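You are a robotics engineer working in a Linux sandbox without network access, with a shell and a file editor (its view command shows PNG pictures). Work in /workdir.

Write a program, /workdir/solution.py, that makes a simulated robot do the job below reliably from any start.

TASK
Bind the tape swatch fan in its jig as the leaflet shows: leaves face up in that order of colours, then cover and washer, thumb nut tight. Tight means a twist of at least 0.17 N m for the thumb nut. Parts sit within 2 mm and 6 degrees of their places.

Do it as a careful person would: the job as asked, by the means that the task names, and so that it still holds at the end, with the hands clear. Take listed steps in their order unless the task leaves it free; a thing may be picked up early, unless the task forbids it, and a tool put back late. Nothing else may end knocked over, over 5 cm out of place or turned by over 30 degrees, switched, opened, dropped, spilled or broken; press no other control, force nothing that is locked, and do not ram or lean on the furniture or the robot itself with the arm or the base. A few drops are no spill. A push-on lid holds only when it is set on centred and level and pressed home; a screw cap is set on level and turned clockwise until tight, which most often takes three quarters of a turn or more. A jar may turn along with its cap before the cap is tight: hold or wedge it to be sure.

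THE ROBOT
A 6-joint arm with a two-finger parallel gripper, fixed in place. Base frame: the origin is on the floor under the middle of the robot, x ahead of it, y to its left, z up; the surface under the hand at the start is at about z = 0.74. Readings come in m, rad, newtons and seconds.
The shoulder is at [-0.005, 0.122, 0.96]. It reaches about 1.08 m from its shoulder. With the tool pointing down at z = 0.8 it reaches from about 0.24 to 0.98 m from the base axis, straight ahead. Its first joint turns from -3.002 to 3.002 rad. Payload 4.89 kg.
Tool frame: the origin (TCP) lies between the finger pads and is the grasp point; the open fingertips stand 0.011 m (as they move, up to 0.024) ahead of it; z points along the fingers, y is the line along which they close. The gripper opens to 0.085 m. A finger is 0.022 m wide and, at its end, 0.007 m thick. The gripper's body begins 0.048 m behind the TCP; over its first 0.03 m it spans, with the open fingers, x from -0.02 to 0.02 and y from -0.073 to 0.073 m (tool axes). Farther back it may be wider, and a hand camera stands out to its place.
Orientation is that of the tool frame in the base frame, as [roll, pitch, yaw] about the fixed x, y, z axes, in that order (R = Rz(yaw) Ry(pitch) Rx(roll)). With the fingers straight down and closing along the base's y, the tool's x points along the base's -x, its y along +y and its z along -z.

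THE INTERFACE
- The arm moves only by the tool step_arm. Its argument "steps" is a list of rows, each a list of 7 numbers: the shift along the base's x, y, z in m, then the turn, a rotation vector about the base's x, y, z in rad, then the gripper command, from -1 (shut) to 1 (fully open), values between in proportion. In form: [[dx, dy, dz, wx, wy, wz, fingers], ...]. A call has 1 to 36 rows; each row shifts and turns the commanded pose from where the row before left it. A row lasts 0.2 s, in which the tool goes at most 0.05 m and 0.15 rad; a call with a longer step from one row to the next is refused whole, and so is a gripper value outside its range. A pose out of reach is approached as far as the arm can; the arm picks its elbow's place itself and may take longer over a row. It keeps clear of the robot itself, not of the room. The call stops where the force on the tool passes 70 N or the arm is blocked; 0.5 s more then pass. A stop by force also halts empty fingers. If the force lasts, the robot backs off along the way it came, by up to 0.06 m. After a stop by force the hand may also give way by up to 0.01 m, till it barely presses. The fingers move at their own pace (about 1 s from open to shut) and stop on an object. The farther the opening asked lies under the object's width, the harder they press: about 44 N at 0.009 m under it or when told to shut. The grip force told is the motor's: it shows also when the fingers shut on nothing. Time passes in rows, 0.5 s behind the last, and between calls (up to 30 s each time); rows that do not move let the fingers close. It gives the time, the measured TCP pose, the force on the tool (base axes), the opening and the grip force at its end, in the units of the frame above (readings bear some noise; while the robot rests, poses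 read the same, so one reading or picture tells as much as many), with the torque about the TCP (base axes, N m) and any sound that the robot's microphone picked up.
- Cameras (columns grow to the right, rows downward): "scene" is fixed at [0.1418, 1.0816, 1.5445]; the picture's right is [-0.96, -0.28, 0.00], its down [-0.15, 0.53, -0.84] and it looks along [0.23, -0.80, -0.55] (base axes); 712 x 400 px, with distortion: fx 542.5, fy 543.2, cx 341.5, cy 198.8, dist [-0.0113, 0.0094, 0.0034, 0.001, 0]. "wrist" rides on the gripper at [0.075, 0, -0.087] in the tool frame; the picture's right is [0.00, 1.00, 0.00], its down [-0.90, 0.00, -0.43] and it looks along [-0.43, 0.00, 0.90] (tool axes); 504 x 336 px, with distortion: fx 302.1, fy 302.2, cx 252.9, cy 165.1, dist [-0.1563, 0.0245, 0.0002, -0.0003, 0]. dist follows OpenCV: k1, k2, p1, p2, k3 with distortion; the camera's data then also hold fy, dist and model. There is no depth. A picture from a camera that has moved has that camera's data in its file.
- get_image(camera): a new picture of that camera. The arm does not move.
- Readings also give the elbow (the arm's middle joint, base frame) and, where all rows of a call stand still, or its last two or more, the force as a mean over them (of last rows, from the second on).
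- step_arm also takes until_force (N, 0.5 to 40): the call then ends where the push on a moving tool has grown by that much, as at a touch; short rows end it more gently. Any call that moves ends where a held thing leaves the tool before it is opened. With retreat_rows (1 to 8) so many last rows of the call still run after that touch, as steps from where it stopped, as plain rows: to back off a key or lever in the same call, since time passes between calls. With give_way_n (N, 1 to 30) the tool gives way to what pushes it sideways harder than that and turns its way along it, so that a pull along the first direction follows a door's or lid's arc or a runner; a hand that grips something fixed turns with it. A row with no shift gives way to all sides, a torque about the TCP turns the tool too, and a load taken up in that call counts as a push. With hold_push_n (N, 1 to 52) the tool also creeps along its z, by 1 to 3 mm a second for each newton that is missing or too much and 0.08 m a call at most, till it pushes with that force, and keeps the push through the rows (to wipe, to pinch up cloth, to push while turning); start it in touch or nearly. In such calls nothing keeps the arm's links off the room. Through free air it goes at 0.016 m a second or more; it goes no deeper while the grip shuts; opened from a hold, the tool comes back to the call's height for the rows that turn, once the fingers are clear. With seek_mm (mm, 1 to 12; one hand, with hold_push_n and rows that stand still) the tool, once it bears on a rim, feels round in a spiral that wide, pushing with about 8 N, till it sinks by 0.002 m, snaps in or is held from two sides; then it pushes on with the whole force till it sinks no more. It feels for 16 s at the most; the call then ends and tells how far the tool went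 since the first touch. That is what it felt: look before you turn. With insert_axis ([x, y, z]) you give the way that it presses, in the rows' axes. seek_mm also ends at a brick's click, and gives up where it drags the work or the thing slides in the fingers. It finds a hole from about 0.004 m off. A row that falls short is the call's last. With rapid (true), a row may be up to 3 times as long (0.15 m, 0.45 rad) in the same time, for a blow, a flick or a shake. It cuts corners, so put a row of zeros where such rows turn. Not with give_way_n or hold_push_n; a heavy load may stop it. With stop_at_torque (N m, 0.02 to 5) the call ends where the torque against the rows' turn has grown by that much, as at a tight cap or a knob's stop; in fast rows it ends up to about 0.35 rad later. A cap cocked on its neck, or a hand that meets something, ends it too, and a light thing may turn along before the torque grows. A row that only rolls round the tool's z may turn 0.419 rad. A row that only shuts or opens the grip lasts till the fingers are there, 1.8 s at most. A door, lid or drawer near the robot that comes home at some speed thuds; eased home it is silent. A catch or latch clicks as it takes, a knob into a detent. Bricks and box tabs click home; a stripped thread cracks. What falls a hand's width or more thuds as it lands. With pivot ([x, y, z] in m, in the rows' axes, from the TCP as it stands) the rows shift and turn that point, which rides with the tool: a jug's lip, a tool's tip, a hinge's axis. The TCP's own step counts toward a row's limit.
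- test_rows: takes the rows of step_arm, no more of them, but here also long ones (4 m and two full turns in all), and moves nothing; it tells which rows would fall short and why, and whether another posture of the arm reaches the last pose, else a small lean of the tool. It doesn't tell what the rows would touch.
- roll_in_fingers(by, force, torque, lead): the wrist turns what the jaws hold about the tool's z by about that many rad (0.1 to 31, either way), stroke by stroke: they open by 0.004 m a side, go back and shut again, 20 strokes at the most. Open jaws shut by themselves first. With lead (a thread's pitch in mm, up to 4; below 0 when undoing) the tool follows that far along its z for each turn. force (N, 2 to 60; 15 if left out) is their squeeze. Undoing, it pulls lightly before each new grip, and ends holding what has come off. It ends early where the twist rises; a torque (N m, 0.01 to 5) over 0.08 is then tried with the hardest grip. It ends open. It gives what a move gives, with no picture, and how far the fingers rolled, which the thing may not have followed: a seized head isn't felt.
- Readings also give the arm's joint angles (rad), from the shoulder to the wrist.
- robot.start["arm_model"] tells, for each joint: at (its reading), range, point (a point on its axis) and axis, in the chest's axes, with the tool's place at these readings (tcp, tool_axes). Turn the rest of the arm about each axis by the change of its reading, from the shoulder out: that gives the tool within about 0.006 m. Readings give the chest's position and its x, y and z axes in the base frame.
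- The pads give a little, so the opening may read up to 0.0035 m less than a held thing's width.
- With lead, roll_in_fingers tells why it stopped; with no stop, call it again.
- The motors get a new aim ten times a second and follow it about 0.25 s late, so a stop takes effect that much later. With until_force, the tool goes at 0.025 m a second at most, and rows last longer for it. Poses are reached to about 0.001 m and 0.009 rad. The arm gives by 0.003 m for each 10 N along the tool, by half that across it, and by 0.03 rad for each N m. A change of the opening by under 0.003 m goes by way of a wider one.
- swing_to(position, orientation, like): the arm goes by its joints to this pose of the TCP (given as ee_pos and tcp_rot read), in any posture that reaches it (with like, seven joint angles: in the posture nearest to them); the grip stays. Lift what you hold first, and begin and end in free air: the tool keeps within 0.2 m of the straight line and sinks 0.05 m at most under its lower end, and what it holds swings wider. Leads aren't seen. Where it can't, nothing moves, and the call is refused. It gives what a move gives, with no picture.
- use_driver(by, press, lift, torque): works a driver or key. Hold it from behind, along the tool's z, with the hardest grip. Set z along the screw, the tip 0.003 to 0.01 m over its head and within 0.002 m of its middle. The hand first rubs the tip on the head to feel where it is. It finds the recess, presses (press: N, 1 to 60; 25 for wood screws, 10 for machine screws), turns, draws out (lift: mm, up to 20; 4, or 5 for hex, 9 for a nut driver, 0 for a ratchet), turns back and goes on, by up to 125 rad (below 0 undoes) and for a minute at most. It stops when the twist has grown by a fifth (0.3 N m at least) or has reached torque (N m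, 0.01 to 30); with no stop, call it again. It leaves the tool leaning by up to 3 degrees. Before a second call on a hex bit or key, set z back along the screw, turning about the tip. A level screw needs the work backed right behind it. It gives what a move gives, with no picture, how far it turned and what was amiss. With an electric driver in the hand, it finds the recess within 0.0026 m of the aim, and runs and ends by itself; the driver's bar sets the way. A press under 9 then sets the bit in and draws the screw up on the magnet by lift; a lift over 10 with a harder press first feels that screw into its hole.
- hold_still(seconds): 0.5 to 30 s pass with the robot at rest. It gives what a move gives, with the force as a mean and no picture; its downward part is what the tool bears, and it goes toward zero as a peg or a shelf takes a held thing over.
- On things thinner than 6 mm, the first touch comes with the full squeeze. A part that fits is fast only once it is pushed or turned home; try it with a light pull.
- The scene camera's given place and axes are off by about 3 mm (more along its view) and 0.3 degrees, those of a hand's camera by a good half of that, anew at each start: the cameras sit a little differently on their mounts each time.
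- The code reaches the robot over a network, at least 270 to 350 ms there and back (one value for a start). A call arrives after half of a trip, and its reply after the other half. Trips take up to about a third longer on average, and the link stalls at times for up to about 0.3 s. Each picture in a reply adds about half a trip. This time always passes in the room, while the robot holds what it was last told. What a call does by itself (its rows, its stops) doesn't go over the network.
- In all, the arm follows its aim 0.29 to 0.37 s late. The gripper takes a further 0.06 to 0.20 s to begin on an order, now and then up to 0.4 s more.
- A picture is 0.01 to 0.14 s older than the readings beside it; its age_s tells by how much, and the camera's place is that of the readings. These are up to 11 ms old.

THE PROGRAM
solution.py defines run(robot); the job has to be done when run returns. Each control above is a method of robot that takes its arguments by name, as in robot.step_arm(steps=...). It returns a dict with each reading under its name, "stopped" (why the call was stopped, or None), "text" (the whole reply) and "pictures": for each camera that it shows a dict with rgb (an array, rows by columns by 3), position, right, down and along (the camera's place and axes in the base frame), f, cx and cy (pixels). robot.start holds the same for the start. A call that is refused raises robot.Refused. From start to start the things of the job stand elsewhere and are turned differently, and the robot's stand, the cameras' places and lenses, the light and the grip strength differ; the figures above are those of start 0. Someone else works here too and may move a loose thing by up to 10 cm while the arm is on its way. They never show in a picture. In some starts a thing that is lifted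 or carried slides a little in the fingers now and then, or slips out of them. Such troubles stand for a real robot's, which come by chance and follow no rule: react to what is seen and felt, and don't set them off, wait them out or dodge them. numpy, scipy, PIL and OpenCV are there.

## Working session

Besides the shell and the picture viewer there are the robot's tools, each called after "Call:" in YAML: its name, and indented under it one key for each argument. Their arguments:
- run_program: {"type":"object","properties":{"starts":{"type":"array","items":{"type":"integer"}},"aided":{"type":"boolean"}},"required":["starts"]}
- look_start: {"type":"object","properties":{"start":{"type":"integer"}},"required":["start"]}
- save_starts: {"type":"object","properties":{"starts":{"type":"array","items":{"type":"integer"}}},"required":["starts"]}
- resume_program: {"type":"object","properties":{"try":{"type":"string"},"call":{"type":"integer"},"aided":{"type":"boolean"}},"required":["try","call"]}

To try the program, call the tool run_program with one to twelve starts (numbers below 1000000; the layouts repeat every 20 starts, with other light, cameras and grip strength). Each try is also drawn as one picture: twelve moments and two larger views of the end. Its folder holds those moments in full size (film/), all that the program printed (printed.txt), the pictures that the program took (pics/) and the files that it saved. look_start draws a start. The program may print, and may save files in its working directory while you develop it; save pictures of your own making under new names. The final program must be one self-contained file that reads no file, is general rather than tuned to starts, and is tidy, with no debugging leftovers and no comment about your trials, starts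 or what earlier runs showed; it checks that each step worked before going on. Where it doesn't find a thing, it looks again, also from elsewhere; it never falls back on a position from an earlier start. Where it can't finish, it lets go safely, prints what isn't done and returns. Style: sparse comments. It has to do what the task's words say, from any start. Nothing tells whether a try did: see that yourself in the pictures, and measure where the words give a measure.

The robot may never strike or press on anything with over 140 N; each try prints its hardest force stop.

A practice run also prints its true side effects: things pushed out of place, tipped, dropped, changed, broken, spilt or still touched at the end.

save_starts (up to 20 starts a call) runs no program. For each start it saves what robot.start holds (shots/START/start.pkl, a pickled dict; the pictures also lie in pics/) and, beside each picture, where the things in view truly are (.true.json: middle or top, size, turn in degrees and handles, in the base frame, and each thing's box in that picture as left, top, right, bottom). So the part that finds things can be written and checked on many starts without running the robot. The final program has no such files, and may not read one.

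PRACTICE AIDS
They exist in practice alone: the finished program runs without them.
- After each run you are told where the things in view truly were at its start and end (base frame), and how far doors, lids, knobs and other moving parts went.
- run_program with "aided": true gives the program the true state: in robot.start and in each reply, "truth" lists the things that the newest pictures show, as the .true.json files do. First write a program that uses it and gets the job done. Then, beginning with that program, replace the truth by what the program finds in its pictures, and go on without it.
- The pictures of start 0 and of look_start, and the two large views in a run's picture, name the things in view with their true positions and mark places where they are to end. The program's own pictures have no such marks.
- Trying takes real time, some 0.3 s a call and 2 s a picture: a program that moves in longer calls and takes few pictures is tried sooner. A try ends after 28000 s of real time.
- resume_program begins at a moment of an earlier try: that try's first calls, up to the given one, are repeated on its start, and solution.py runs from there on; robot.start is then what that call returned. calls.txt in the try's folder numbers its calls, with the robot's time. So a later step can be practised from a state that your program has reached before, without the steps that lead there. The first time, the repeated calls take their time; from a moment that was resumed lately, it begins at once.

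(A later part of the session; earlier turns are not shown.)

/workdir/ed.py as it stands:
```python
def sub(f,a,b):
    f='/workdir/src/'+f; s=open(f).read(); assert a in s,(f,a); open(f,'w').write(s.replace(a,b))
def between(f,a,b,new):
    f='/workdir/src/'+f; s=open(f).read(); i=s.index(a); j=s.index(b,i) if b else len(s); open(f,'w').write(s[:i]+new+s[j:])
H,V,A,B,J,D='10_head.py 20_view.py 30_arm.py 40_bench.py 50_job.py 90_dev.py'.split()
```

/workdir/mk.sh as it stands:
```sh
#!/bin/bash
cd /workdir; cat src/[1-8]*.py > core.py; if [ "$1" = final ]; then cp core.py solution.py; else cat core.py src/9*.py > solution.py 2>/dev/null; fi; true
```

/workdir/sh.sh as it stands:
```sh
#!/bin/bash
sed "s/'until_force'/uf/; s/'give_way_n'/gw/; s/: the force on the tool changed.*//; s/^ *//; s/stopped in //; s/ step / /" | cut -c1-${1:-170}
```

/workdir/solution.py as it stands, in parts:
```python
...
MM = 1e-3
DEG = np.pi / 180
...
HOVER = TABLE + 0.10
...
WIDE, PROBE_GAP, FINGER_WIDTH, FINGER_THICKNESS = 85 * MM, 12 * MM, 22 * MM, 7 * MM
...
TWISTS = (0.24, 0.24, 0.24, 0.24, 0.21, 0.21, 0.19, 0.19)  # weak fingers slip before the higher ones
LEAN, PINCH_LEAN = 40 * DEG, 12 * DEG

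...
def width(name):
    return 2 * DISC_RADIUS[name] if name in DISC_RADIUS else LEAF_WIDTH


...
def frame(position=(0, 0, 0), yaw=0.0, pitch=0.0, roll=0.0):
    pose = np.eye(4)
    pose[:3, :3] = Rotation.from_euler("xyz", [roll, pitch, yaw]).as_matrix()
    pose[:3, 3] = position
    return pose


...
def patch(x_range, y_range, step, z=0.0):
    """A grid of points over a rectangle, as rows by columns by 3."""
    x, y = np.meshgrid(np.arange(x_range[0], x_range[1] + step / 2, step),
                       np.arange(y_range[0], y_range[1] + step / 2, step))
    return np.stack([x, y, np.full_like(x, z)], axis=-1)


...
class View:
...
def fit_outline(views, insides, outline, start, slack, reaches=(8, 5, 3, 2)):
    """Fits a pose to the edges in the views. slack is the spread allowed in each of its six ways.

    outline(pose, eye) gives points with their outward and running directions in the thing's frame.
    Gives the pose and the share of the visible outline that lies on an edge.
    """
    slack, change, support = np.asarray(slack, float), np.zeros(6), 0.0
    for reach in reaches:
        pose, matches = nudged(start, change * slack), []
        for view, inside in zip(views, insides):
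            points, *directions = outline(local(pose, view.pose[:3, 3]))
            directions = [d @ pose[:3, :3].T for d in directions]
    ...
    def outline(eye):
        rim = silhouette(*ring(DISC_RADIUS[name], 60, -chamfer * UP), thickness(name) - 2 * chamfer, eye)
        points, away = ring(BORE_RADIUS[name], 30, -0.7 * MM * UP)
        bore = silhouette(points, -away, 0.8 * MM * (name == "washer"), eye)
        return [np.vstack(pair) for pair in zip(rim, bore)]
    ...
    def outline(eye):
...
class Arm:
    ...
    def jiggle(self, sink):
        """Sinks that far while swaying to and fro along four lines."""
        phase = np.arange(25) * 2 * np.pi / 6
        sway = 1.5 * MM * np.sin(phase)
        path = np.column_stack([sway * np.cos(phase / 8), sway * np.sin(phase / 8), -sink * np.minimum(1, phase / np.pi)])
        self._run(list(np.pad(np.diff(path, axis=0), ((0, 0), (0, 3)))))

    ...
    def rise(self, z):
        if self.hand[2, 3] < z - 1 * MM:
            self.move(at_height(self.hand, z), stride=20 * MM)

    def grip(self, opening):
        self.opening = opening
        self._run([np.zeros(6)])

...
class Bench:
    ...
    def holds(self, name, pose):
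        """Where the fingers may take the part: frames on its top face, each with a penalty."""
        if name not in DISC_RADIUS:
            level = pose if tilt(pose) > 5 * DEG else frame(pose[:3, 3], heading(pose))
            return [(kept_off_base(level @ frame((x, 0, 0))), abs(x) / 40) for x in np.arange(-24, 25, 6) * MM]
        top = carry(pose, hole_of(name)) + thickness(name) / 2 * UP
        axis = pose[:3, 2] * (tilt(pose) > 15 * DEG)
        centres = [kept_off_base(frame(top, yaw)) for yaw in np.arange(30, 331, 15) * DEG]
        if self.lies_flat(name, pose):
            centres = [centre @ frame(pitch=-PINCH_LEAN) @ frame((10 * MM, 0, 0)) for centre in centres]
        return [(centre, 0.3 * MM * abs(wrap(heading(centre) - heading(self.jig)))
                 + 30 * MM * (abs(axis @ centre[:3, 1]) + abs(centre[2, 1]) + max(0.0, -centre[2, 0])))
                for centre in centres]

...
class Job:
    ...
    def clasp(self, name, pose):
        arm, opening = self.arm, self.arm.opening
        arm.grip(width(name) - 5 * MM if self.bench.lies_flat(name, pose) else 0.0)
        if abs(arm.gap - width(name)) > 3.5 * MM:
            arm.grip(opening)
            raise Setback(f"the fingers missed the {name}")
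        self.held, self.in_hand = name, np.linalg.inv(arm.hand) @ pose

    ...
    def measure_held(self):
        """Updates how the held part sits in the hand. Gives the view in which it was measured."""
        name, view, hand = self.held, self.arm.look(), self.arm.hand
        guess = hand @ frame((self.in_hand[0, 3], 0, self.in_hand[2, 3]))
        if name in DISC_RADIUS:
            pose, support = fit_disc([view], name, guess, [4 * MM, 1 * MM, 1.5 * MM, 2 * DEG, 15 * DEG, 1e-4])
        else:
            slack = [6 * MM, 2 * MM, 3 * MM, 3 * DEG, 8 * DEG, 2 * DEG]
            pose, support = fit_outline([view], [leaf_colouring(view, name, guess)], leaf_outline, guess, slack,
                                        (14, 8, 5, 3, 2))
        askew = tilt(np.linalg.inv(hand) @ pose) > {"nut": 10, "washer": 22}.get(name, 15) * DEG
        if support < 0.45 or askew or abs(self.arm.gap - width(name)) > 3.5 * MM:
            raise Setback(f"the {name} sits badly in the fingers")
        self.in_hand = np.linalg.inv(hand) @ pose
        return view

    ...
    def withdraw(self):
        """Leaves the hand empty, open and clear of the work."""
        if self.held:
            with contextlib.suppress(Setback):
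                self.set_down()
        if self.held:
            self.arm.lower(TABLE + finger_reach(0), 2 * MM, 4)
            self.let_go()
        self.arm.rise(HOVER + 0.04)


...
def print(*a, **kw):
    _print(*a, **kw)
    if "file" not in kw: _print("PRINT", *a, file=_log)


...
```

```bash
cd /workdir; grep -B5 "slipped out" runs/028_start27/log.txt runs/028_start26/log.txt -h | ./sh.sh 130 | head -48
```

```text
#81 t187.3 n1  (509.1,-3.3,783.5 y90.0 p-12.3 r0.1) F[-0.2, -0.4, 0.1] T[0.03, 0.0, 0.01] gap36.5  
< reach_around = True 
#82 t189.6 n1  (509.3,-3.6,785.9 y90.0 p-12.2 r-0.2) F[1.0, 0.2, 5.9] T[-0.03, -0.04, 0.03] gap19.3  
#83 t191.2 n3  (509.0,-3.0,790.2 y90.0 p-12.2 r-0.1) F[0.6, 0.6, -0.2] T[-0.03, 0.01, 0.05] gap16.6 STOP row 3: the held thing lef
#84 t192.9 n3  (508.6,-3.8,839.8 y90.0 p-12.2 r-0.1) F[0.3, 0.0, 0.3] T[-0.02, 0.02, -0.05] gap16.6  
PRINT Trying again: the washer slipped out of the fingers.
--
#93 t209.0 n1  (509.9,-3.4,783.6 y90.1 p-12.0 r-0.1) F[0.9, -0.7, 0.8] T[-0.03, 0.01, 0.01] gap35.9  
< reach_around = True 
#94 t210.6 n1  (510.7,-4.3,785.4 y90.1 p-11.9 r0.0) F[0.1, 0.8, 4.6] T[-0.01, 0.07, 0.0] gap20.2  
#95 t212.2 n3  (510.9,-4.2,789.1 y90.1 p-11.9 r-0.1) F[0.1, -0.2, 0.1] T[0.02, -0.01, 0.0] gap15.9 STOP row 3: the held thing left
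#96 t213.8 n3  (511.5,-4.9,839.9 y90.1 p-11.9 r-0.1) F[-0.6, 0.1, 0.2] T[0.0, 0.01, -0.02] gap17.0  
PRINT Trying again: the washer slipped out of the fingers.
--
#105 t229.2 n1  (510.5,-4.5,783.6 y89.9 p-12.0 r0.1) F[0.0, -0.1, 1.2] T[-0.02, 0.01, 0.0] gap36.3  
< reach_around = True 
#106 t231.1 n1  (510.2,-4.4,784.8 y89.9 p-11.9 r0.0) F[-1.0, 0.3, 4.6] T[-0.03, 0.04, -0.02] gap20.5  
#107 t232.7 n3  (509.7,-4.2,788.5 y89.9 p-11.9 r0.0) F[0.0, -0.5, -0.7] T[0.02, -0.05, 0.0] gap16.4 STOP row 3: the held thing lef
#108 t234.2 n3  (508.6,-3.5,840.4 y89.9 p-11.9 r-0.1) F[-0.6, 0.2, -0.7] T[0.0, -0.01, -0.04] gap16.4  
PRINT Trying again: the washer slipped out of the fingers.
--
#182 t367.5 n1  (435.9,-140.8,765.6 y120.0 p-12.1 r-0.0) F[-0.5, 0.9, 0.4] T[-0.03, 0.02, -0.03] gap35.7  
< reach_around = True 
#183 t369.1 n1  (436.2,-140.9,766.2 y120.0 p-12.1 r0.1) F[-0.4, 0.6, 2.2] T[0.0, -0.03, 0.03] gap20.0  
#184 t370.6 n3  (435.8,-140.8,770.0 y120.0 p-12.1 r0.1) F[0.1, 0.7, 0.1] T[-0.03, -0.01, 0.0] gap16.6 STOP row 3: the held thing l
#185 t372.4 n4  (435.5,-142.0,840.0 y120.0 p-12.1 r-0.0) F[0.0, 0.6, -0.8] T[0.0, 0.0, 0.02] gap16.6  
PRINT Trying again: the washer slipped out of the fingers.
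--
#207 t412.1 n1  (434.6,-140.7,764.9 y119.9 p-12.2 r-0.2) F[0.5, 0.2, -0.3] T[0.03, 0.02, -0.03] gap35.8  
< reach_around = True 
#208 t414.4 n1  (435.0,-140.8,765.9 y119.8 p-12.1 r0.0) F[-0.5, -0.7, 2.6] T[-0.09, 0.04, 0.03] gap20.6  
#209 t416.1 n3  (434.9,-140.3,771.2 y119.8 p-12.1 r-0.1) F[-0.3, 0.5, -0.4] T[0.03, -0.03, 0.0] gap16.3 STOP row 3: the held thing
#210 t417.9 n4  (436.6,-140.7,839.4 y119.8 p-12.0 r-0.1) F[-0.5, 0.1, 0.0] T[0.0, 0.02, -0.01] gap16.3  
PRINT Trying again: the washer slipped out of the fingers.
--
#83 t182.3 n1  (570.0,-70.8,783.6 y90.0 p-12.0 r0.0) F[0.5, 0.0, 0.5] T[-0.02, -0.01, -0.03] gap36.2  
< reach_around = True 
#84 t183.9 n1  (569.8,-71.0,784.7 y90.0 p-11.9 r0.0) F[-2.1, 0.7, 2.5] T[0.0, -0.02, -0.02] gap21.0  
#85 t185.4 n3  (569.5,-70.8,788.5 y90.0 p-12.0 r0.0) F[-0.6, -0.1, 0.7] T[-0.03, 0.0, -0.01] gap16.5 STOP row 3: the held thing le
#86 t187.0 n3  (568.6,-70.3,840.2 y90.0 p-11.9 r-0.1) F[0.1, -0.1, 0.6] T[0.02, -0.01, -0.03] gap16.5  
PRINT Trying again: the washer slipped out of the fingers.
--
#137 t282.4 n1  (473.3,-212.8,764.6 y89.8 p-12.0 r-0.1) F[0.1, 0.6, 0.5] T[0.02, 0.0, -0.01] gap36.7  
< reach_around = True 
#138 t285.0 n1  (473.4,-212.8,766.0 y89.8 p-11.9 r0.0) F[-0.6, 0.7, 2.6] T[-0.01, -0.02, -0.02] gap20.6  
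#139 t286.6 n3  (472.7,-212.3,773.8 y89.8 p-11.9 r0.0) F[-0.2, -0.2, 0.1] T[-0.01, -0.03, 0.02] gap20.6  
#140 t288.4 n4  (473.4,-212.7,840.0 y89.8 p-11.9 r-0.1) F[0.7, 0.3, 0.1] T[0.03, 0.0, 0.01] gap16.4  
PRINT Trying again: the washer slipped out of the fingers.
```

```bash
cd /workdir && cat > e12.py <<'EOF'
from ed import *
sub(H,"40 * DEG, 12 * DEG","40 * DEG, 15 * DEG")
sub(B,"frame((10 * MM, 0, 0)) for centre","frame((9 * MM, 0, 0)) for centre")
sub(J,"width(name) - 5 * MM if","width(name) - 3.5 * MM if")
sub(J,'"washer": 22}','"washer": 25}')
EOF
python3 e12.py; ./mk.sh final; awk 'length > 120 {print FILENAME": "FNR": "$0}' src/[1-8]*.py; python3 -m pyflakes solution.py 2>&1 | head; python3 - <<'EOF'
import re,ast
s=open('/workdir/solution.py').read()
t=ast.parse(s)
names=set()
for n in ast.walk(t):
    if isinstance(n,(ast.FunctionDef,ast.ClassDef)): names.add(n.name)
for n in t.body:
    if isinstance(n,ast.Assign):
        for x in ast.walk(n.targets[0]):
            if isinstance(x,ast.Name): names.add(x.id)
print([n for n in names if len(re.findall(r'\b'+n+r'\b',s))<2])
EOF
grep -n "#" solution.py
```

```text
src/20_view.py: 503:     head = np.concatenate([patch((47 * MM, 64 * MM), band, 2 * MM) for band in ((-17 * MM, -8 * MM), (8 * MM, 17 * MM))])
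src/30_arm.py: 76:         path = np.column_stack([sway * np.cos(phase / 8), sway * np.sin(phase / 8), -sink * np.minimum(1, phase / np.pi)])
python3.13: No module named pyflakes
['run']
18:# The hand's frame is the tool's with z up, so that a hand pointing down is level.
24:# Spheres (x, y, z, radius) that enclose the fingers, gripper body, camera and wrist.
29:# Part frames have their origin in the middle of the top face; a leaf's x points to its hole.
41:TWISTS = (0.24, 0.24, 0.24, 0.24, 0.21, 0.21, 0.19, 0.19)  # weak fingers slip before the higher ones
44:# The jig's frame lies on the back board's top face, x towards the post.
54:# Colours as (log R/G, log B/G) after white balance.
187:        level = np.log(smooth + 1) - 0.2 * np.log(1 - smooth / 265)  # undoes the squeeze of highlights
674:    shades = 0.76 * np.array(list(COLOURS.values()))  # print is paler than the card
903:    # Getting about
927:    # Finding things
1064:    # Handling
1101:            arm.move(raised(arm.hand, max(0.0, stretch - 1.2 * MM)))  # the tips are to graze what the part lies on
1136:        aside = 60 * MM if name == "washer" else 0.0  # in the fingers' shade it only shows against the table
1163:            arm.jiggle(np.clip(arm.hand[2, 3] - lowest, 0, 1.5 * MM))  # the hole has caught on the post's shoulder
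```

```bash
cd /workdir && cat > e13.py <<'EOF'
from ed import *
sub(V,"""    head = np.concatenate([patch((47 * MM, 64 * MM), band, 2 * MM) for band in ((-17 * MM, -8 * MM), (8 * MM, 17 * MM))])
""","""    bands = (-17 * MM, -8 * MM), (8 * MM, 17 * MM)
    head = np.concatenate([patch((47 * MM, 64 * MM), band, 2 * MM) for band in bands])
""")
sub(A,"""        sway = 1.5 * MM * np.sin(phase)
        path = np.column_stack([sway * np.cos(phase / 8), sway * np.sin(phase / 8), -sink * np.minimum(1, phase / np.pi)])
""","""        sway, depth = 1.5 * MM * np.sin(phase), sink * np.minimum(1, phase / np.pi)
        path = np.column_stack([sway * np.cos(phase / 8), sway * np.sin(phase / 8), -depth])
""")
sub(J,"""        self.arm.rise(HOVER + 0.04)
""","""        self.arm.rise(HOVER + 0.08)
        self.arm.grip(WIDE)
""")
sub(V,"outline(pose, eye) gives points","outline(eye) gives points")
EOF
python3 e13.py; ./mk.sh final; python3 -c "import solution"; grep -n -B3 -A1 "^class \(Camera\|Arm\|Bench\|Job\)\|^def kept_off\|^def aimed" solution.py | cat -A | cut -c1-60 | head -50; cp -r src src_bak2; cp solution.py final_v1.py; wc solution.py
```

```text
150-                     [0.024, 0.0237, 0.022, 0.0195, 0.01
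151-$
152-$
153:class Camera:$
154-    """What is learnt about the hand camera: its mount's
--$
693-    return [list(COLOURS)[colour] for colour in colours]
694-$
695-$
696:class Arm:$
697-    """Moves the hand by poses and keeps the newest read
--$
786-        self.opening = self.gap$
787-$
788-$
789:def kept_off_base(pose):$
790-    """The pose leaned outward as far as keeps the wrist
--$
794-    return nudged(pose, np.r_[0, 0, 0, lean * np.cross(U
795-$
796-$
797:class Bench:$
798-    """Where things are, as last seen, and what room the
--$
889-        return [way[1:] for way in sorted(ways, key=lamb
890-$
891-$
892:def aimed_at(point, yaw, pitch, distance):$
893-    """The hand's pose from which its camera looks strai
--$
895-    return frame(point - carry(hand, LENS + distance * L
896-$
897-$
898:class Job:$
899-    def __init__(self, robot):$
 1317  7956 62586 solution.py
```

Call:
run_program:
  starts: [40,41,42,43,44,45,46,47,48,49,50,51]
  aided: false

```text
start 40: the program ran to its end; ended at 894 s after 394 calls; force stops 0; side effects: none; picture: runs/029_start40/film.png
truly, at the start (base frame, m): swatch leaf middle [0.547, -0.198, 0.753], turned -90.0 degrees; swatch leaf middle [0.435, 0.266, 0.753], turned -82.0 degrees; swatch leaf middle [0.62, -0.193, 0.753], turned -86.0 degrees; swatch leaf middle [0.507, 0.279, 0.753], turned -84.0 degrees; swatch leaf middle [0.328, -0.204, 0.753], turned -88.0 degrees; swatch leaf middle [0.579, 0.291, 0.753], turned -80.0 degrees; swatch leaf middle [0.401, -0.199, 0.753], turned -90.0 degrees; swatch leaf middle [0.362, 0.262, 0.753], turned -82.0 degrees; swatch leaf middle [0.474, -0.203, 0.753], turned -86.0 degrees; front cover middle [0.653, 0.295, 0.754], turned -82.0 degrees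; nylon washer middle [0.401, 0.031, 0.763], turned 88.0 degrees; thumb nut middle [0.327, -0.025, 0.746], turned 51.0 degrees; drying rest middle [0.508, 0.274, 0.746], turned -82.0 degrees; peg block middle [0.4, -0.001, 0.753], turned -92.0 degrees
truly, at the end (base frame, m): swatch leaf middle [0.509, 0.005, 0.756], turned -90.0 degrees; swatch leaf middle [0.509, 0.005, 0.759], turned -90.0 degrees; swatch leaf middle [0.508, 0.005, 0.762], turned -90.0 degrees; swatch leaf middle [0.508, 0.005, 0.765], turned -90.0 degrees; swatch leaf middle [0.508, 0.005, 0.768], turned -90.0 degrees; swatch leaf middle [0.508, 0.005, 0.771], turned -90.0 degrees; swatch leaf middle [0.508, 0.005, 0.774], turned -90.0 degrees; swatch leaf middle [0.508, 0.005, 0.777], turned -90.0 degrees; swatch leaf middle [0.508, 0.005, 0.78], turned -90.0 degrees; front cover middle [0.508, 0.005, 0.784], turned -90.0 degrees; thumb nut middle [0.508, 0.059, 0.794], turned -61.0 degrees; back board middle [0.508, 0.005, 0.772], turned -90.0 degrees; peg block middle [0.4, -0.001, 0.753], turned -91.0 degrees; drying rest middle [0.508, 0.274, 0.746], turned -82.0 degrees; leaflet middle [0.774, -0.052, 0.873], turned -93.0 degrees; drying rest middle [0.474, -0.205, 0.746], turned -88.0 degrees
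The swatch fan is bound.

start 41: the program ran to its end; ended at 881 s after 370 calls; force stops 0; side effects: none; picture: runs/029_start41/film.png
truly, at the start (base frame, m): swatch leaf middle [0.751, -0.406, 0.753], turned -91.0 degrees; swatch leaf middle [0.594, 0.14, 0.753], turned -101.0 degrees; swatch leaf middle [0.824, -0.402, 0.753], turned -87.0 degrees; swatch leaf middle [0.666, 0.128, 0.753], turned -103.0 degrees; swatch leaf middle [0.532, -0.408, 0.753], turned -89.0 degrees; swatch leaf middle [0.738, 0.117, 0.753], turned -99.0 degrees; swatch leaf middle [0.605, -0.404, 0.753], turned -91.0 degrees; swatch leaf middle [0.523, 0.16, 0.753], turned -101.0 degrees; swatch leaf middle [0.678, -0.41, 0.753], turned -87.0 degrees; front cover middle [0.809, 0.097, 0.754], turned -101.0 degrees; nylon washer middle [0.569, -0.112, 0.763], turned 65.0 degrees; thumb nut middle [0.62, -0.006, 0.746], turned -103.0 degrees; drying rest middle [0.678, -0.412, 0.746], turned -89.0 degrees; peg block middle [0.556, -0.141, 0.753], turned -115.0 degrees; back board middle [0.708, -0.145, 0.772], turned -90.0 degrees
truly, at the end (base frame, m): swatch leaf middle [0.709, -0.145, 0.756], turned -90.0 degrees; swatch leaf middle [0.709, -0.145, 0.759], turned -90.0 degrees; swatch leaf middle [0.708, -0.145, 0.762], turned -90.0 degrees; swatch leaf middle [0.708, -0.145, 0.765], turned -90.0 degrees; swatch leaf middle [0.708, -0.145, 0.768], turned -90.0 degrees; swatch leaf middle [0.709, -0.145, 0.771], turned -90.0 degrees; swatch leaf middle [0.708, -0.145, 0.774], turned -90.0 degrees; swatch leaf middle [0.708, -0.145, 0.777], turned -90.0 degrees; swatch leaf middle [0.708, -0.145, 0.78], turned -90.0 degrees; front cover middle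 [0.709, -0.145, 0.784], turned -90.0 degrees; thumb nut middle [0.708, -0.092, 0.794], turned -131.0 degrees; back board middle [0.708, -0.146, 0.772], turned -90.0 degrees; peg block middle [0.555, -0.141, 0.753], turned -115.0 degrees; drying rest middle [0.665, 0.123, 0.746], turned -101.0 degrees; leaflet middle [0.978, -0.142, 0.873], turned -89.0 degrees; drying rest middle [0.678, -0.412, 0.746], turned -89.0 degrees
The swatch fan is bound.

start 42: the program ran to its end; ended at 891 s after 355 calls; force stops 0; side effects: none; picture: runs/029_start42/film.png
truly, at the start (base frame, m): swatch leaf middle [0.53, -0.44, 0.753], turned -114.0 degrees; swatch leaf middle [0.422, 0.109, 0.753], turned -71.0 degrees; swatch leaf middle [0.599, -0.464, 0.753], turned -110.0 degrees; swatch leaf middle [0.49, 0.135, 0.753], turned -73.0 degrees; swatch leaf middle [0.326, -0.359, 0.753], turned -112.0 degrees; swatch leaf middle [0.558, 0.162, 0.753], turned -69.0 degrees; swatch leaf middle [0.395, -0.383, 0.753], turned -114.0 degrees; swatch leaf middle [0.351, 0.091, 0.753], turned -71.0 degrees; swatch leaf middle [0.461, -0.416, 0.753], turned -110.0 degrees; front cover middle [0.629, 0.18, 0.754], turned -71.0 degrees; nylon washer middle [0.397, -0.087, 0.763], turned 96.0 degrees; thumb nut middle [0.334, -0.223, 0.746], turned 120.0 degrees; drying rest middle [0.491, 0.13, 0.746], turned -71.0 degrees
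truly, at the end (base frame, m): swatch leaf middle [0.508, -0.145, 0.756], turned -90.0 degrees; swatch leaf middle [0.508, -0.145, 0.759], turned -90.0 degrees; swatch leaf middle [0.508, -0.145, 0.762], turned -90.0 degrees; swatch leaf middle [0.508, -0.145, 0.765], turned -90.0 degrees; swatch leaf middle [0.508, -0.145, 0.768], turned -90.0 degrees; swatch leaf middle [0.508, -0.145, 0.771], turned -90.0 degrees; swatch leaf middle [0.508, -0.145, 0.774], turned -90.0 degrees; swatch leaf middle [0.509, -0.145, 0.777], turned -90.0 degrees; swatch leaf middle [0.508, -0.145, 0.78], turned -90.0 degrees; front cover middle [0.508, -0.145, 0.784], turned -90.0 degrees; thumb nut middle [0.509, -0.091, 0.794], turned 100.0 degrees; back board middle [0.508, -0.145, 0.772], turned -90.0 degrees; peg block middle [0.401, -0.119, 0.753], turned -84.0 degrees; drying rest middle [0.491, 0.13, 0.746], turned -71.0 degrees; leaflet middle [0.773, -0.238, 0.873], turned -91.0 degrees; drying rest middle [0.46, -0.418, 0.746], turned -112.0 degrees
The swatch fan is bound.

start 43: the program ran to its end; ended at 867 s after 367 calls; force stops 0; side effects: none; picture: runs/029_start43/film.png
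truly, at the start (base frame, m): swatch leaf middle [0.592, -0.375, 0.753], turned -93.0 degrees; swatch leaf middle [0.449, 0.122, 0.753], turned -94.0 degrees; swatch leaf middle [0.665, -0.373, 0.753], turned -89.0 degrees; swatch leaf middle [0.522, 0.12, 0.753], turned -96.0 degrees; swatch leaf middle [0.373, -0.37, 0.753], turned -91.0 degrees; swatch leaf middle [0.595, 0.118, 0.753], turned -92.0 degrees; swatch leaf middle [0.446, -0.369, 0.753], turned -93.0 degrees; swatch leaf middle [0.376, 0.133, 0.753], turned -94.0 degrees; swatch leaf middle [0.518, -0.376, 0.753], turned -89.0 degrees; front cover middle [0.667, 0.107, 0.754], turned -94.0 degrees; nylon washer middle [0.44, -0.092, 0.763], turned 53.0 degrees; thumb nut middle [0.367, -0.233, 0.746], turned 143.0 degrees; peg block middle [0.421, -0.118, 0.753], turned -127.0 degrees; drying rest middle [0.518, -0.378, 0.746], turned -91.0 degrees; back board middle [0.558, -0.145, 0.772], turned -90.0 degrees
truly, at the end (base frame, m): swatch leaf middle [0.558, -0.144, 0.756], turned -90.0 degrees; swatch leaf middle [0.558, -0.144, 0.759], turned -90.0 degrees; swatch leaf middle [0.558, -0.144, 0.762], turned -90.0 degrees; swatch leaf middle [0.558, -0.144, 0.765], turned -90.0 degrees; swatch leaf middle [0.558, -0.144, 0.768], turned -90.0 degrees; swatch leaf middle [0.559, -0.144, 0.771], turned -90.0 degrees; swatch leaf middle [0.558, -0.144, 0.774], turned -90.0 degrees; swatch leaf middle [0.559, -0.144, 0.777], turned -90.0 degrees; swatch leaf middle [0.558, -0.144, 0.78], turned -90.0 degrees; front cover middle [0.559, -0.144, 0.784], turned -90.0 degrees; thumb nut middle [0.558, -0.09, 0.794], turned 118.0 degrees; back board middle [0.558, -0.144, 0.772], turned -90.0 degrees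; peg block middle [0.421, -0.118, 0.753], turned -126.0 degrees; drying rest middle [0.522, 0.115, 0.746], turned -94.0 degrees; leaflet middle [0.823, -0.186, 0.873], turned -93.0 degrees; drying rest middle [0.518, -0.378, 0.746], turned -91.0 degrees
The swatch fan is bound.

start 44: the program ran to its end; ended at 859 s after 393 calls; force stops 0; side effects: none; picture: runs/029_start44/film.png
truly, at the start (base frame, m): swatch leaf middle [0.725, -0.405, 0.753], turned -94.0 degrees; swatch leaf middle [0.595, 0.097, 0.753], turned -102.0 degrees; swatch leaf middle [0.798, -0.405, 0.753], turned -90.0 degrees; swatch leaf middle [0.667, 0.085, 0.753], turned -104.0 degrees; swatch leaf middle [0.506, -0.398, 0.753], turned -92.0 degrees; swatch leaf middle [0.74, 0.073, 0.753], turned -100.0 degrees; swatch leaf middle [0.579, -0.397, 0.753], turned -94.0 degrees; swatch leaf middle [0.525, 0.118, 0.753], turned -102.0 degrees; swatch leaf middle [0.652, -0.406, 0.753], turned -90.0 degrees; front cover middle [0.81, 0.053, 0.754], turned -102.0 degrees; nylon washer middle [0.619, -0.106, 0.763], turned 88.0 degrees; thumb nut middle [0.532, -0.179, 0.746], turned -108.0 degrees; drying rest middle [0.666, 0.08, 0.746], turned -102.0 degrees; peg block middle [0.618, -0.138, 0.753], turned -92.0 degrees
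truly, at the end (base frame, m): swatch leaf middle [0.708, -0.196, 0.756], turned -90.0 degrees; swatch leaf middle [0.709, -0.196, 0.759], turned -90.0 degrees; swatch leaf middle [0.709, -0.196, 0.762], turned -90.0 degrees; swatch leaf middle [0.708, -0.196, 0.765], turned -90.0 degrees; swatch leaf middle [0.708, -0.196, 0.768], turned -90.0 degrees; swatch leaf middle [0.708, -0.196, 0.771], turned -90.0 degrees; swatch leaf middle [0.708, -0.196, 0.774], turned -90.0 degrees; swatch leaf middle [0.708, -0.196, 0.777], turned -90.0 degrees; swatch leaf middle [0.708, -0.196, 0.78], turned -90.0 degrees; front cover middle [0.708, -0.196, 0.784], turned -90.0 degrees; thumb nut middle [0.708, -0.142, 0.794], turned -131.0 degrees; back board middle [0.708, -0.196, 0.772], turned -90.0 degrees; peg block middle [0.618, -0.138, 0.753], turned -92.0 degrees; leaflet middle [0.97, -0.162, 0.873], turned -92.0 degrees; drying rest middle [0.666, 0.08, 0.746], turned -102.0 degrees; drying rest middle [0.652, -0.408, 0.746], turned -92.0 degrees
The swatch fan is bound.

start 45: the program ran to its end; ended at 951 s after 412 calls; force stops 0; side effects: none; picture: runs/029_start45/film.png
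truly, at the start (base frame, m): swatch leaf middle [0.637, -0.299, 0.753], turned -86.0 degrees; swatch leaf middle [0.614, 0.153, 0.753], turned -82.0 degrees; swatch leaf middle [0.709, -0.288, 0.753], turned -82.0 degrees; swatch leaf middle [0.685, 0.167, 0.753], turned -84.0 degrees; swatch leaf middle [0.419, -0.32, 0.753], turned -84.0 degrees; swatch leaf middle [0.757, 0.18, 0.753], turned -80.0 degrees; swatch leaf middle [0.492, -0.31, 0.753], turned -86.0 degrees; swatch leaf middle [0.541, 0.148, 0.753], turned -82.0 degrees; swatch leaf middle [0.565, -0.309, 0.753], turned -82.0 degrees; front cover middle [0.83, 0.185, 0.754], turned -82.0 degrees; nylon washer middle [0.494, 0.004, 0.763], turned 91.0 degrees; thumb nut middle [0.618, 0.01, 0.752], turned -111.0 degrees; drying rest middle [0.686, 0.162, 0.746], turned -82.0 degrees; peg block middle [0.495, -0.028, 0.753], turned -89.0 degrees
truly, at the end (base frame, m): swatch leaf middle [0.608, -0.096, 0.756], turned -90.0 degrees; swatch leaf middle [0.608, -0.096, 0.759], turned -90.0 degrees; swatch leaf middle [0.608, -0.095, 0.762], turned -90.0 degrees; swatch leaf middle [0.608, -0.095, 0.765], turned -90.0 degrees; swatch leaf middle [0.608, -0.096, 0.768], turned -90.0 degrees; swatch leaf middle [0.608, -0.095, 0.771], turned -90.0 degrees; swatch leaf middle [0.608, -0.095, 0.774], turned -90.0 degrees; swatch leaf middle [0.608, -0.095, 0.777], turned -90.0 degrees; swatch leaf middle [0.608, -0.095, 0.78], turned -90.0 degrees; front cover middle [0.608, -0.095, 0.784], turned -90.0 degrees; thumb nut middle [0.608, -0.041, 0.794], turned -144.0 degrees; back board middle [0.608, -0.095, 0.772], turned -90.0 degrees; peg block middle [0.495, -0.028, 0.753], turned -89.0 degrees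; drying rest middle [0.686, 0.162, 0.746], turned -82.0 degrees; leaflet middle [0.886, -0.173, 0.873], turned -90.0 degrees; drying rest middle [0.565, -0.311, 0.746], turned -84.0 degrees
Trying again: the nut slipped out of the fingers.
The swatch fan is bound.

start 46: the program ran to its end; ended at 922 s after 404 calls; force stops 0; side effects: none; picture: runs/029_start46/film.png
truly, at the start (base frame, m): swatch leaf middle [0.591, -0.392, 0.753], turned -91.0 degrees; swatch leaf middle [0.447, 0.103, 0.753], turned -77.0 degrees; swatch leaf middle [0.664, -0.387, 0.753], turned -87.0 degrees; swatch leaf middle [0.517, 0.122, 0.753], turned -79.0 degrees; swatch leaf middle [0.372, -0.397, 0.753], turned -89.0 degrees; swatch leaf middle [0.588, 0.141, 0.753], turned -75.0 degrees; swatch leaf middle [0.445, -0.392, 0.753], turned -91.0 degrees; swatch leaf middle [0.374, 0.093, 0.753], turned -77.0 degrees; swatch leaf middle [0.518, -0.397, 0.753], turned -87.0 degrees; front cover middle [0.66, 0.151, 0.754], turned -77.0 degrees; nylon washer middle [0.432, -0.086, 0.763], turned 94.0 degrees; thumb nut middle [0.372, -0.04, 0.746], turned -142.0 degrees; drying rest middle [0.518, -0.399, 0.746], turned -89.0 degrees; back board middle [0.558, -0.145, 0.772], turned -90.0 degrees; peg block middle [0.434, -0.118, 0.753], turned -86.0 degrees
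truly, at the end (base frame, m): swatch leaf middle [0.558, -0.145, 0.756], turned -90.0 degrees; swatch leaf middle [0.558, -0.145, 0.759], turned -90.0 degrees; swatch leaf middle [0.558, -0.145, 0.762], turned -90.0 degrees; swatch leaf middle [0.558, -0.146, 0.765], turned -90.0 degrees; swatch leaf middle [0.559, -0.145, 0.768], turned -90.0 degrees; swatch leaf middle [0.558, -0.145, 0.771], turned -90.0 degrees; swatch leaf middle [0.558, -0.146, 0.774], turned -90.0 degrees; swatch leaf middle [0.558, -0.145, 0.777], turned -90.0 degrees; swatch leaf middle [0.558, -0.145, 0.78], turned -90.0 degrees; front cover middle [0.558, -0.146, 0.784], turned -90.0 degrees; thumb nut middle [0.558, -0.091, 0.794], turned -158.0 degrees; back board middle [0.558, -0.145, 0.772], turned -90.0 degrees; peg block middle [0.434, -0.118, 0.753], turned -86.0 degrees; drying rest middle [0.519, 0.117, 0.746], turned -77.0 degrees; leaflet middle [0.821, -0.155, 0.873], turned -90.0 degrees; drying rest middle [0.518, -0.399, 0.746], turned -89.0 degrees
The swatch fan is bound.

start 47: the program ran to its end; ended at 1014 s after 424 calls; force stops 0; side effects: none; picture: runs/029_start47/film.png
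truly, at the start (base frame, m): swatch leaf middle [0.532, -0.33, 0.753], turned -108.0 degrees; swatch leaf middle [0.392, 0.214, 0.753], turned -85.0 degrees; swatch leaf middle [0.603, -0.347, 0.753], turned -104.0 degrees; swatch leaf middle [0.465, 0.223, 0.753], turned -87.0 degrees; swatch leaf middle [0.321, -0.269, 0.753], turned -106.0 degrees; swatch leaf middle [0.537, 0.232, 0.753], turned -83.0 degrees; swatch leaf middle [0.392, -0.287, 0.753], turned -108.0 degrees; swatch leaf middle [0.319, 0.214, 0.753], turned -85.0 degrees; swatch leaf middle [0.461, -0.313, 0.753], turned -104.0 degrees; front cover middle [0.611, 0.232, 0.754], turned -85.0 degrees; nylon washer middle [0.341, 0.024, 0.763], turned 92.0 degrees; thumb nut middle [0.622, -0.107, 0.746], turned 110.0 degrees; drying rest middle [0.46, -0.314, 0.746], turned -106.0 degrees; back board middle [0.508, -0.045, 0.772], turned -90.0 degrees; peg block middle [0.342, -0.008, 0.753], turned -88.0 degrees
truly, at the end (base frame, m): swatch leaf middle [0.508, -0.044, 0.756], turned -90.0 degrees; swatch leaf middle [0.508, -0.044, 0.759], turned -90.0 degrees; swatch leaf middle [0.508, -0.045, 0.762], turned -90.0 degrees; swatch leaf middle [0.508, -0.045, 0.765], turned -90.0 degrees; swatch leaf middle [0.508, -0.045, 0.768], turned -90.0 degrees; swatch leaf middle [0.508, -0.045, 0.771], turned -90.0 degrees; swatch leaf middle [0.508, -0.045, 0.774], turned -90.0 degrees; swatch leaf middle [0.508, -0.045, 0.777], turned -90.0 degrees; swatch leaf middle [0.508, -0.045, 0.78], turned -90.0 degrees; front cover middle [0.508, -0.045, 0.784], turned -90.0 degrees; thumb nut middle [0.508, 0.009, 0.794], turned 81.0 degrees; back board middle [0.508, -0.045, 0.772], turned -90.0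 degrees; peg block middle [0.342, -0.008, 0.753], turned -88.0 degrees; drying rest middle [0.465, 0.218, 0.746], turned -85.0 degrees; leaflet middle [0.777, -0.037, 0.873], turned -89.0 degrees; drying rest middle [0.46, -0.314, 0.746], turned -106.0 degrees
The swatch fan is bound.

start 48: the program ran to its end; ended at 907 s after 393 calls; force stops 0; side effects: none; picture: runs/029_start48/film.png
truly, at the start (base frame, m): swatch leaf middle [0.631, -0.411, 0.753], turned -96.0 degrees; swatch leaf middle [0.489, 0.057, 0.753], turned -90.0 degrees; swatch leaf middle [0.704, -0.413, 0.753], turned -92.0 degrees; swatch leaf middle [0.562, 0.06, 0.753], turned -92.0 degrees; swatch leaf middle [0.413, -0.396, 0.753], turned -94.0 degrees; swatch leaf middle [0.635, 0.063, 0.753], turned -88.0 degrees; swatch leaf middle [0.486, -0.398, 0.753], turned -96.0 degrees; swatch leaf middle [0.416, 0.064, 0.753], turned -90.0 degrees; swatch leaf middle [0.558, -0.409, 0.753], turned -92.0 degrees; front cover middle [0.708, 0.056, 0.754], turned -90.0 degrees; nylon washer middle [0.497, -0.094, 0.763], turned 63.0 degrees; thumb nut middle [0.736, -0.242, 0.746], turned -88.0 degrees; back board middle [0.608, -0.195, 0.772], turned -90.0 degrees; peg block middle [0.483, -0.123, 0.753], turned -117.0 degrees; leaflet middle [0.867, -0.171, 0.873], turned -90.0 degrees; drying rest middle [0.562, 0.055, 0.746], turned -90.0 degrees
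truly, at the end (base frame, m): swatch leaf middle [0.608, -0.195, 0.756], turned -90.0 degrees; swatch leaf middle [0.608, -0.195, 0.759], turned -90.0 degrees; swatch leaf middle [0.608, -0.196, 0.762], turned -90.0 degrees; swatch leaf middle [0.608, -0.195, 0.765], turned -89.0 degrees; swatch leaf middle [0.608, -0.195, 0.768], turned -89.0 degrees; swatch leaf middle [0.608, -0.195, 0.771], turned -89.0 degrees; swatch leaf middle [0.608, -0.195, 0.774], turned -89.0 degrees; swatch leaf middle [0.608, -0.195, 0.777], turned -89.0 degrees; swatch leaf middle [0.608, -0.195, 0.78], turned -90.0 degrees; front cover middle [0.608, -0.195, 0.784], turned -90.0 degrees; thumb nut middle [0.608, -0.141, 0.794], turned -166.0 degrees; back board middle [0.608, -0.195, 0.772], turned -90.0 degrees; peg block middle [0.481, -0.123, 0.753], turned -116.0 degrees; drying rest middle [0.562, 0.055, 0.746], turned -90.0 degrees; leaflet middle [0.867, -0.171, 0.873], turned -90.0 degrees; drying rest middle [0.558, -0.411, 0.746], turned -94.0 degrees
The swatch fan is bound.

start 49: the program ran to its end; ended at 972 s after 395 calls; force stops 0; side effects: none; picture: runs/029_start49/film.png
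truly, at the start (base frame, m): swatch leaf middle [0.596, -0.262, 0.753], turned -84.0 degrees; swatch leaf middle [0.436, 0.224, 0.753], turned -92.0 degrees; swatch leaf middle [0.668, -0.249, 0.753], turned -80.0 degrees; swatch leaf middle [0.509, 0.224, 0.753], turned -94.0 degrees; swatch leaf middle [0.379, -0.293, 0.753], turned -82.0 degrees; swatch leaf middle [0.582, 0.223, 0.753], turned -90.0 degrees; swatch leaf middle [0.451, -0.28, 0.753], turned -84.0 degrees; swatch leaf middle [0.363, 0.233, 0.753], turned -92.0 degrees; swatch leaf middle [0.524, -0.275, 0.753], turned -80.0 degrees; front cover middle [0.655, 0.214, 0.754], turned -92.0 degrees; nylon washer middle [0.457, 0.065, 0.763], turned 72.0 degrees; thumb nut middle [0.691, 0.063, 0.746], turned 163.0 degrees; drying rest middle [0.509, 0.219, 0.746], turned -92.0 degrees; peg block middle [0.448, 0.035, 0.753], turned -108.0 degrees; back board middle [0.558, -0.045, 0.772], turned -90.0 degrees; leaflet middle [0.831, -0.017, 0.873], turned -91.0 degrees
truly, at the end (base frame, m): swatch leaf middle [0.558, -0.045, 0.756], turned -90.0 degrees; swatch leaf middle [0.558, -0.045, 0.759], turned -90.0 degrees; swatch leaf middle [0.558, -0.045, 0.762], turned -90.0 degrees; swatch leaf middle [0.558, -0.045, 0.765], turned -90.0 degrees; swatch leaf middle [0.558, -0.045, 0.768], turned -90.0 degrees; swatch leaf middle [0.558, -0.045, 0.771], turned -90.0 degrees; swatch leaf middle [0.558, -0.045, 0.774], turned -90.0 degrees; swatch leaf middle [0.558, -0.045, 0.777], turned -90.0 degrees; swatch leaf middle [0.558, -0.045, 0.78], turned -90.0 degrees; front cover middle [0.558, -0.045, 0.784], turned -89.0 degrees; thumb nut middle [0.557, 0.009, 0.794], turned 96.0 degrees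; back board middle [0.558, -0.045, 0.772], turned -90.0 degrees; peg block middle [0.448, 0.035, 0.753], turned -108.0 degrees; drying rest middle [0.509, 0.219, 0.746], turned -92.0 degrees; leaflet middle [0.831, -0.017, 0.873], turned -91.0 degrees; drying rest middle [0.525, -0.277, 0.746], turned -82.0 degrees
The swatch fan is bound.

start 50: the program ran to its end; ended at 883 s after 395 calls; force stops 0; side effects: none; picture: runs/029_start50/film.png
truly, at the start (base frame, m): swatch leaf middle [0.604, -0.285, 0.753], turned -86.0 degrees; swatch leaf middle [0.465, 0.221, 0.753], turned -95.0 degrees; swatch leaf middle [0.677, -0.274, 0.753], turned -82.0 degrees; swatch leaf middle [0.538, 0.218, 0.753], turned -97.0 degrees; swatch leaf middle [0.387, -0.309, 0.753], turned -84.0 degrees; swatch leaf middle [0.611, 0.215, 0.753], turned -93.0 degrees; swatch leaf middle [0.459, -0.298, 0.753], turned -86.0 degrees; swatch leaf middle [0.393, 0.233, 0.753], turned -95.0 degrees; swatch leaf middle [0.532, -0.296, 0.753], turned -82.0 degrees; front cover middle [0.684, 0.202, 0.754], turned -95.0 degrees; nylon washer middle [0.422, -0.055, 0.763], turned 114.0 degrees; thumb nut middle [0.436, 0.081, 0.746], turned -3.0 degrees; drying rest middle [0.532, -0.298, 0.746], turned -84.0 degrees; peg block middle [0.435, -0.085, 0.753], turned -66.0 degrees; back board middle [0.558, -0.045, 0.772], turned -90.0 degrees
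truly, at the end (base frame, m): swatch leaf middle [0.558, -0.044, 0.756], turned -90.0 degrees; swatch leaf middle [0.558, -0.044, 0.759], turned -90.0 degrees; swatch leaf middle [0.558, -0.044, 0.762], turned -90.0 degrees; swatch leaf middle [0.558, -0.044, 0.765], turned -90.0 degrees; swatch leaf middle [0.558, -0.044, 0.768], turned -90.0 degrees; swatch leaf middle [0.558, -0.044, 0.771], turned -90.0 degrees; swatch leaf middle [0.558, -0.044, 0.774], turned -90.0 degrees; swatch leaf middle [0.559, -0.044, 0.777], turned -90.0 degrees; swatch leaf middle [0.558, -0.044, 0.78], turned -90.0 degrees; front cover middle [0.558, -0.044, 0.784], turned -90.0 degrees; thumb nut middle [0.558, 0.01, 0.794], turned -24.0 degrees; back board middle [0.558, -0.044, 0.772], turned -90.0 degrees; peg block middle [0.435, -0.085, 0.753], turned -66.0 degrees; drying rest middle [0.538, 0.213, 0.746], turned -95.0 degrees; leaflet middle [0.834, -0.038, 0.873], turned -90.0 degrees; drying rest middle [0.532, -0.298, 0.746], turned -84.0 degrees
The swatch fan is bound.

start 51: the program ran to its end; ended at 950 s after 450 calls; force stops 0; side effects: none; picture: runs/029_start51/film.png
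truly, at the start (base frame, m): swatch leaf middle [0.587, -0.377, 0.753], turned -116.0 degrees; swatch leaf middle [0.432, 0.119, 0.753], turned -91.0 degrees; swatch leaf middle [0.655, -0.404, 0.753], turned -112.0 degrees; swatch leaf middle [0.505, 0.121, 0.753], turned -93.0 degrees; swatch leaf middle [0.387, -0.288, 0.753], turned -114.0 degrees; swatch leaf middle [0.578, 0.124, 0.753], turned -89.0 degrees; swatch leaf middle [0.455, -0.315, 0.753], turned -116.0 degrees; swatch leaf middle [0.359, 0.126, 0.753], turned -91.0 degrees; swatch leaf middle [0.52, -0.351, 0.753], turned -112.0 degrees; front cover middle [0.651, 0.117, 0.754], turned -91.0 degrees; nylon washer middle [0.394, -0.065, 0.763], turned 100.0 degrees; thumb nut middle [0.473, -0.005, 0.746], turned 17.0 degrees; drying rest middle [0.519, -0.352, 0.746], turned -114.0 degrees
truly, at the end (base frame, m): swatch leaf middle [0.559, -0.096, 0.756], turned -90.0 degrees; swatch leaf middle [0.558, -0.096, 0.759], turned -90.0 degrees; swatch leaf middle [0.558, -0.095, 0.762], turned -90.0 degrees; swatch leaf middle [0.558, -0.095, 0.765], turned -90.0 degrees; swatch leaf middle [0.558, -0.095, 0.768], turned -90.0 degrees; swatch leaf middle [0.558, -0.096, 0.771], turned -90.0 degrees; swatch leaf middle [0.559, -0.096, 0.774], turned -90.0 degrees; swatch leaf middle [0.558, -0.096, 0.777], turned -90.0 degrees; swatch leaf middle [0.558, -0.096, 0.78], turned -90.0 degrees; front cover middle [0.558, -0.096, 0.784], turned -90.0 degrees; thumb nut middle [0.558, -0.041, 0.794], turned -3.0 degrees; back board middle [0.558, -0.095, 0.772], turned -90.0 degrees; drying rest middle [0.504, 0.116, 0.746], turned -91.0 degrees; peg block middle [0.4, -0.096, 0.753], turned -80.0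 degrees; leaflet middle [0.824, -0.166, 0.873], turned -89.0 degrees; drying rest middle [0.519, -0.352, 0.746], turned -114.0 degrees
The swatch fan is bound.
```

View /workdir/runs/029_start45/film.png

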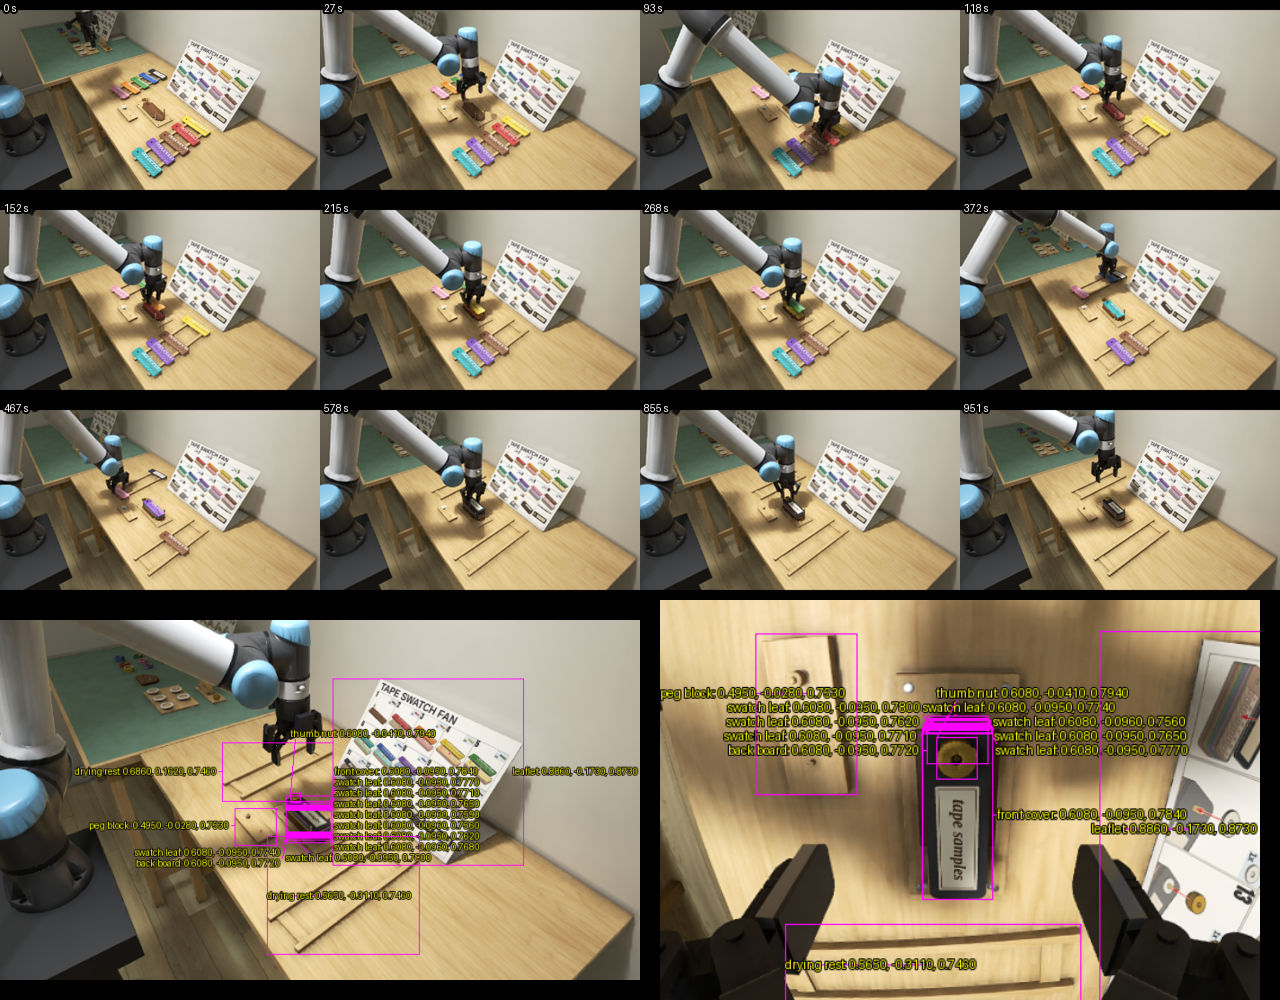

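```bash
cd /workdir; ls runs/029_start45 runs/029_start45/film; ls runs/029_start45/pics | tail -4; for s in $(seq 40 51); do echo "== $s"; grep -i roll runs/029_start$s/calls.txt | cut -c1-220; done
```

```text
runs/029_start45:
calls.txt
film
film.png
pics
printed.txt
solution.py

runs/029_start45/film:
00_0s.png
01_27s.png
02_93s.png
03_118s.png
04_152s.png
05_215s.png
06_268s.png
07_372s.png
08_467s.png
09_578s.png
10_855s.png
11_951s.png
436_wrist.json
436_wrist.png
456_wrist.json
456_wrist.png
== 40
377 749.4 s roll_in_fingers
380 803.4 s roll_in_fingers
383 865.0 s roll_in_fingers
386 880.0 s roll_in_fingers
== 41
352 733.4 s roll_in_fingers
355 788.0 s roll_in_fingers
358 850.4 s roll_in_fingers
362 866.9 s roll_in_fingers
== 42
338 741.0 s roll_in_fingers
340 796.1 s roll_in_fingers
344 860.2 s roll_in_fingers
347 875.8 s roll_in_fingers
== 43
353 725.8 s roll_in_fingers
355 779.0 s roll_in_fingers
357 838.7 s roll_in_fingers
359 852.6 s roll_in_fingers
== 44
376 716.9 s roll_in_fingers
379 770.9 s roll_in_fingers
381 830.1 s roll_in_fingers
385 845.8 s roll_in_fingers
== 45
394 800.4 s roll_in_fingers
396 854.5 s roll_in_fingers
401 919.1 s roll_in_fingers
404 936.0 s roll_in_fingers
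== 46
389 779.0 s roll_in_fingers
391 832.3 s roll_in_fingers
393 892.5 s roll_in_fingers
396 907.4 s roll_in_fingers
== 47
405 857.7 s roll_in_fingers
408 915.3 s roll_in_fingers
412 981.7 s roll_in_fingers
416 999.1 s roll_in_fingers
== 48
378 761.8 s roll_in_fingers
380 815.7 s roll_in_fingers
382 877.5 s roll_in_fingers
385 892.8 s roll_in_fingers
== 49
378 823.9 s roll_in_fingers
382 880.3 s roll_in_fingers
384 941.8 s roll_in_fingers
387 957.5 s roll_in_fingers
== 50
378 738.9 s roll_in_fingers
380 791.4 s roll_in_fingers
382 851.9 s roll_in_fingers
385 866.7 s roll_in_fingers
== 51
430 803.1 s roll_in_fingers
433 857.1 s roll_in_fingers
438 919.5 s roll_in_fingers
442 935.5 s roll_in_fingers
```

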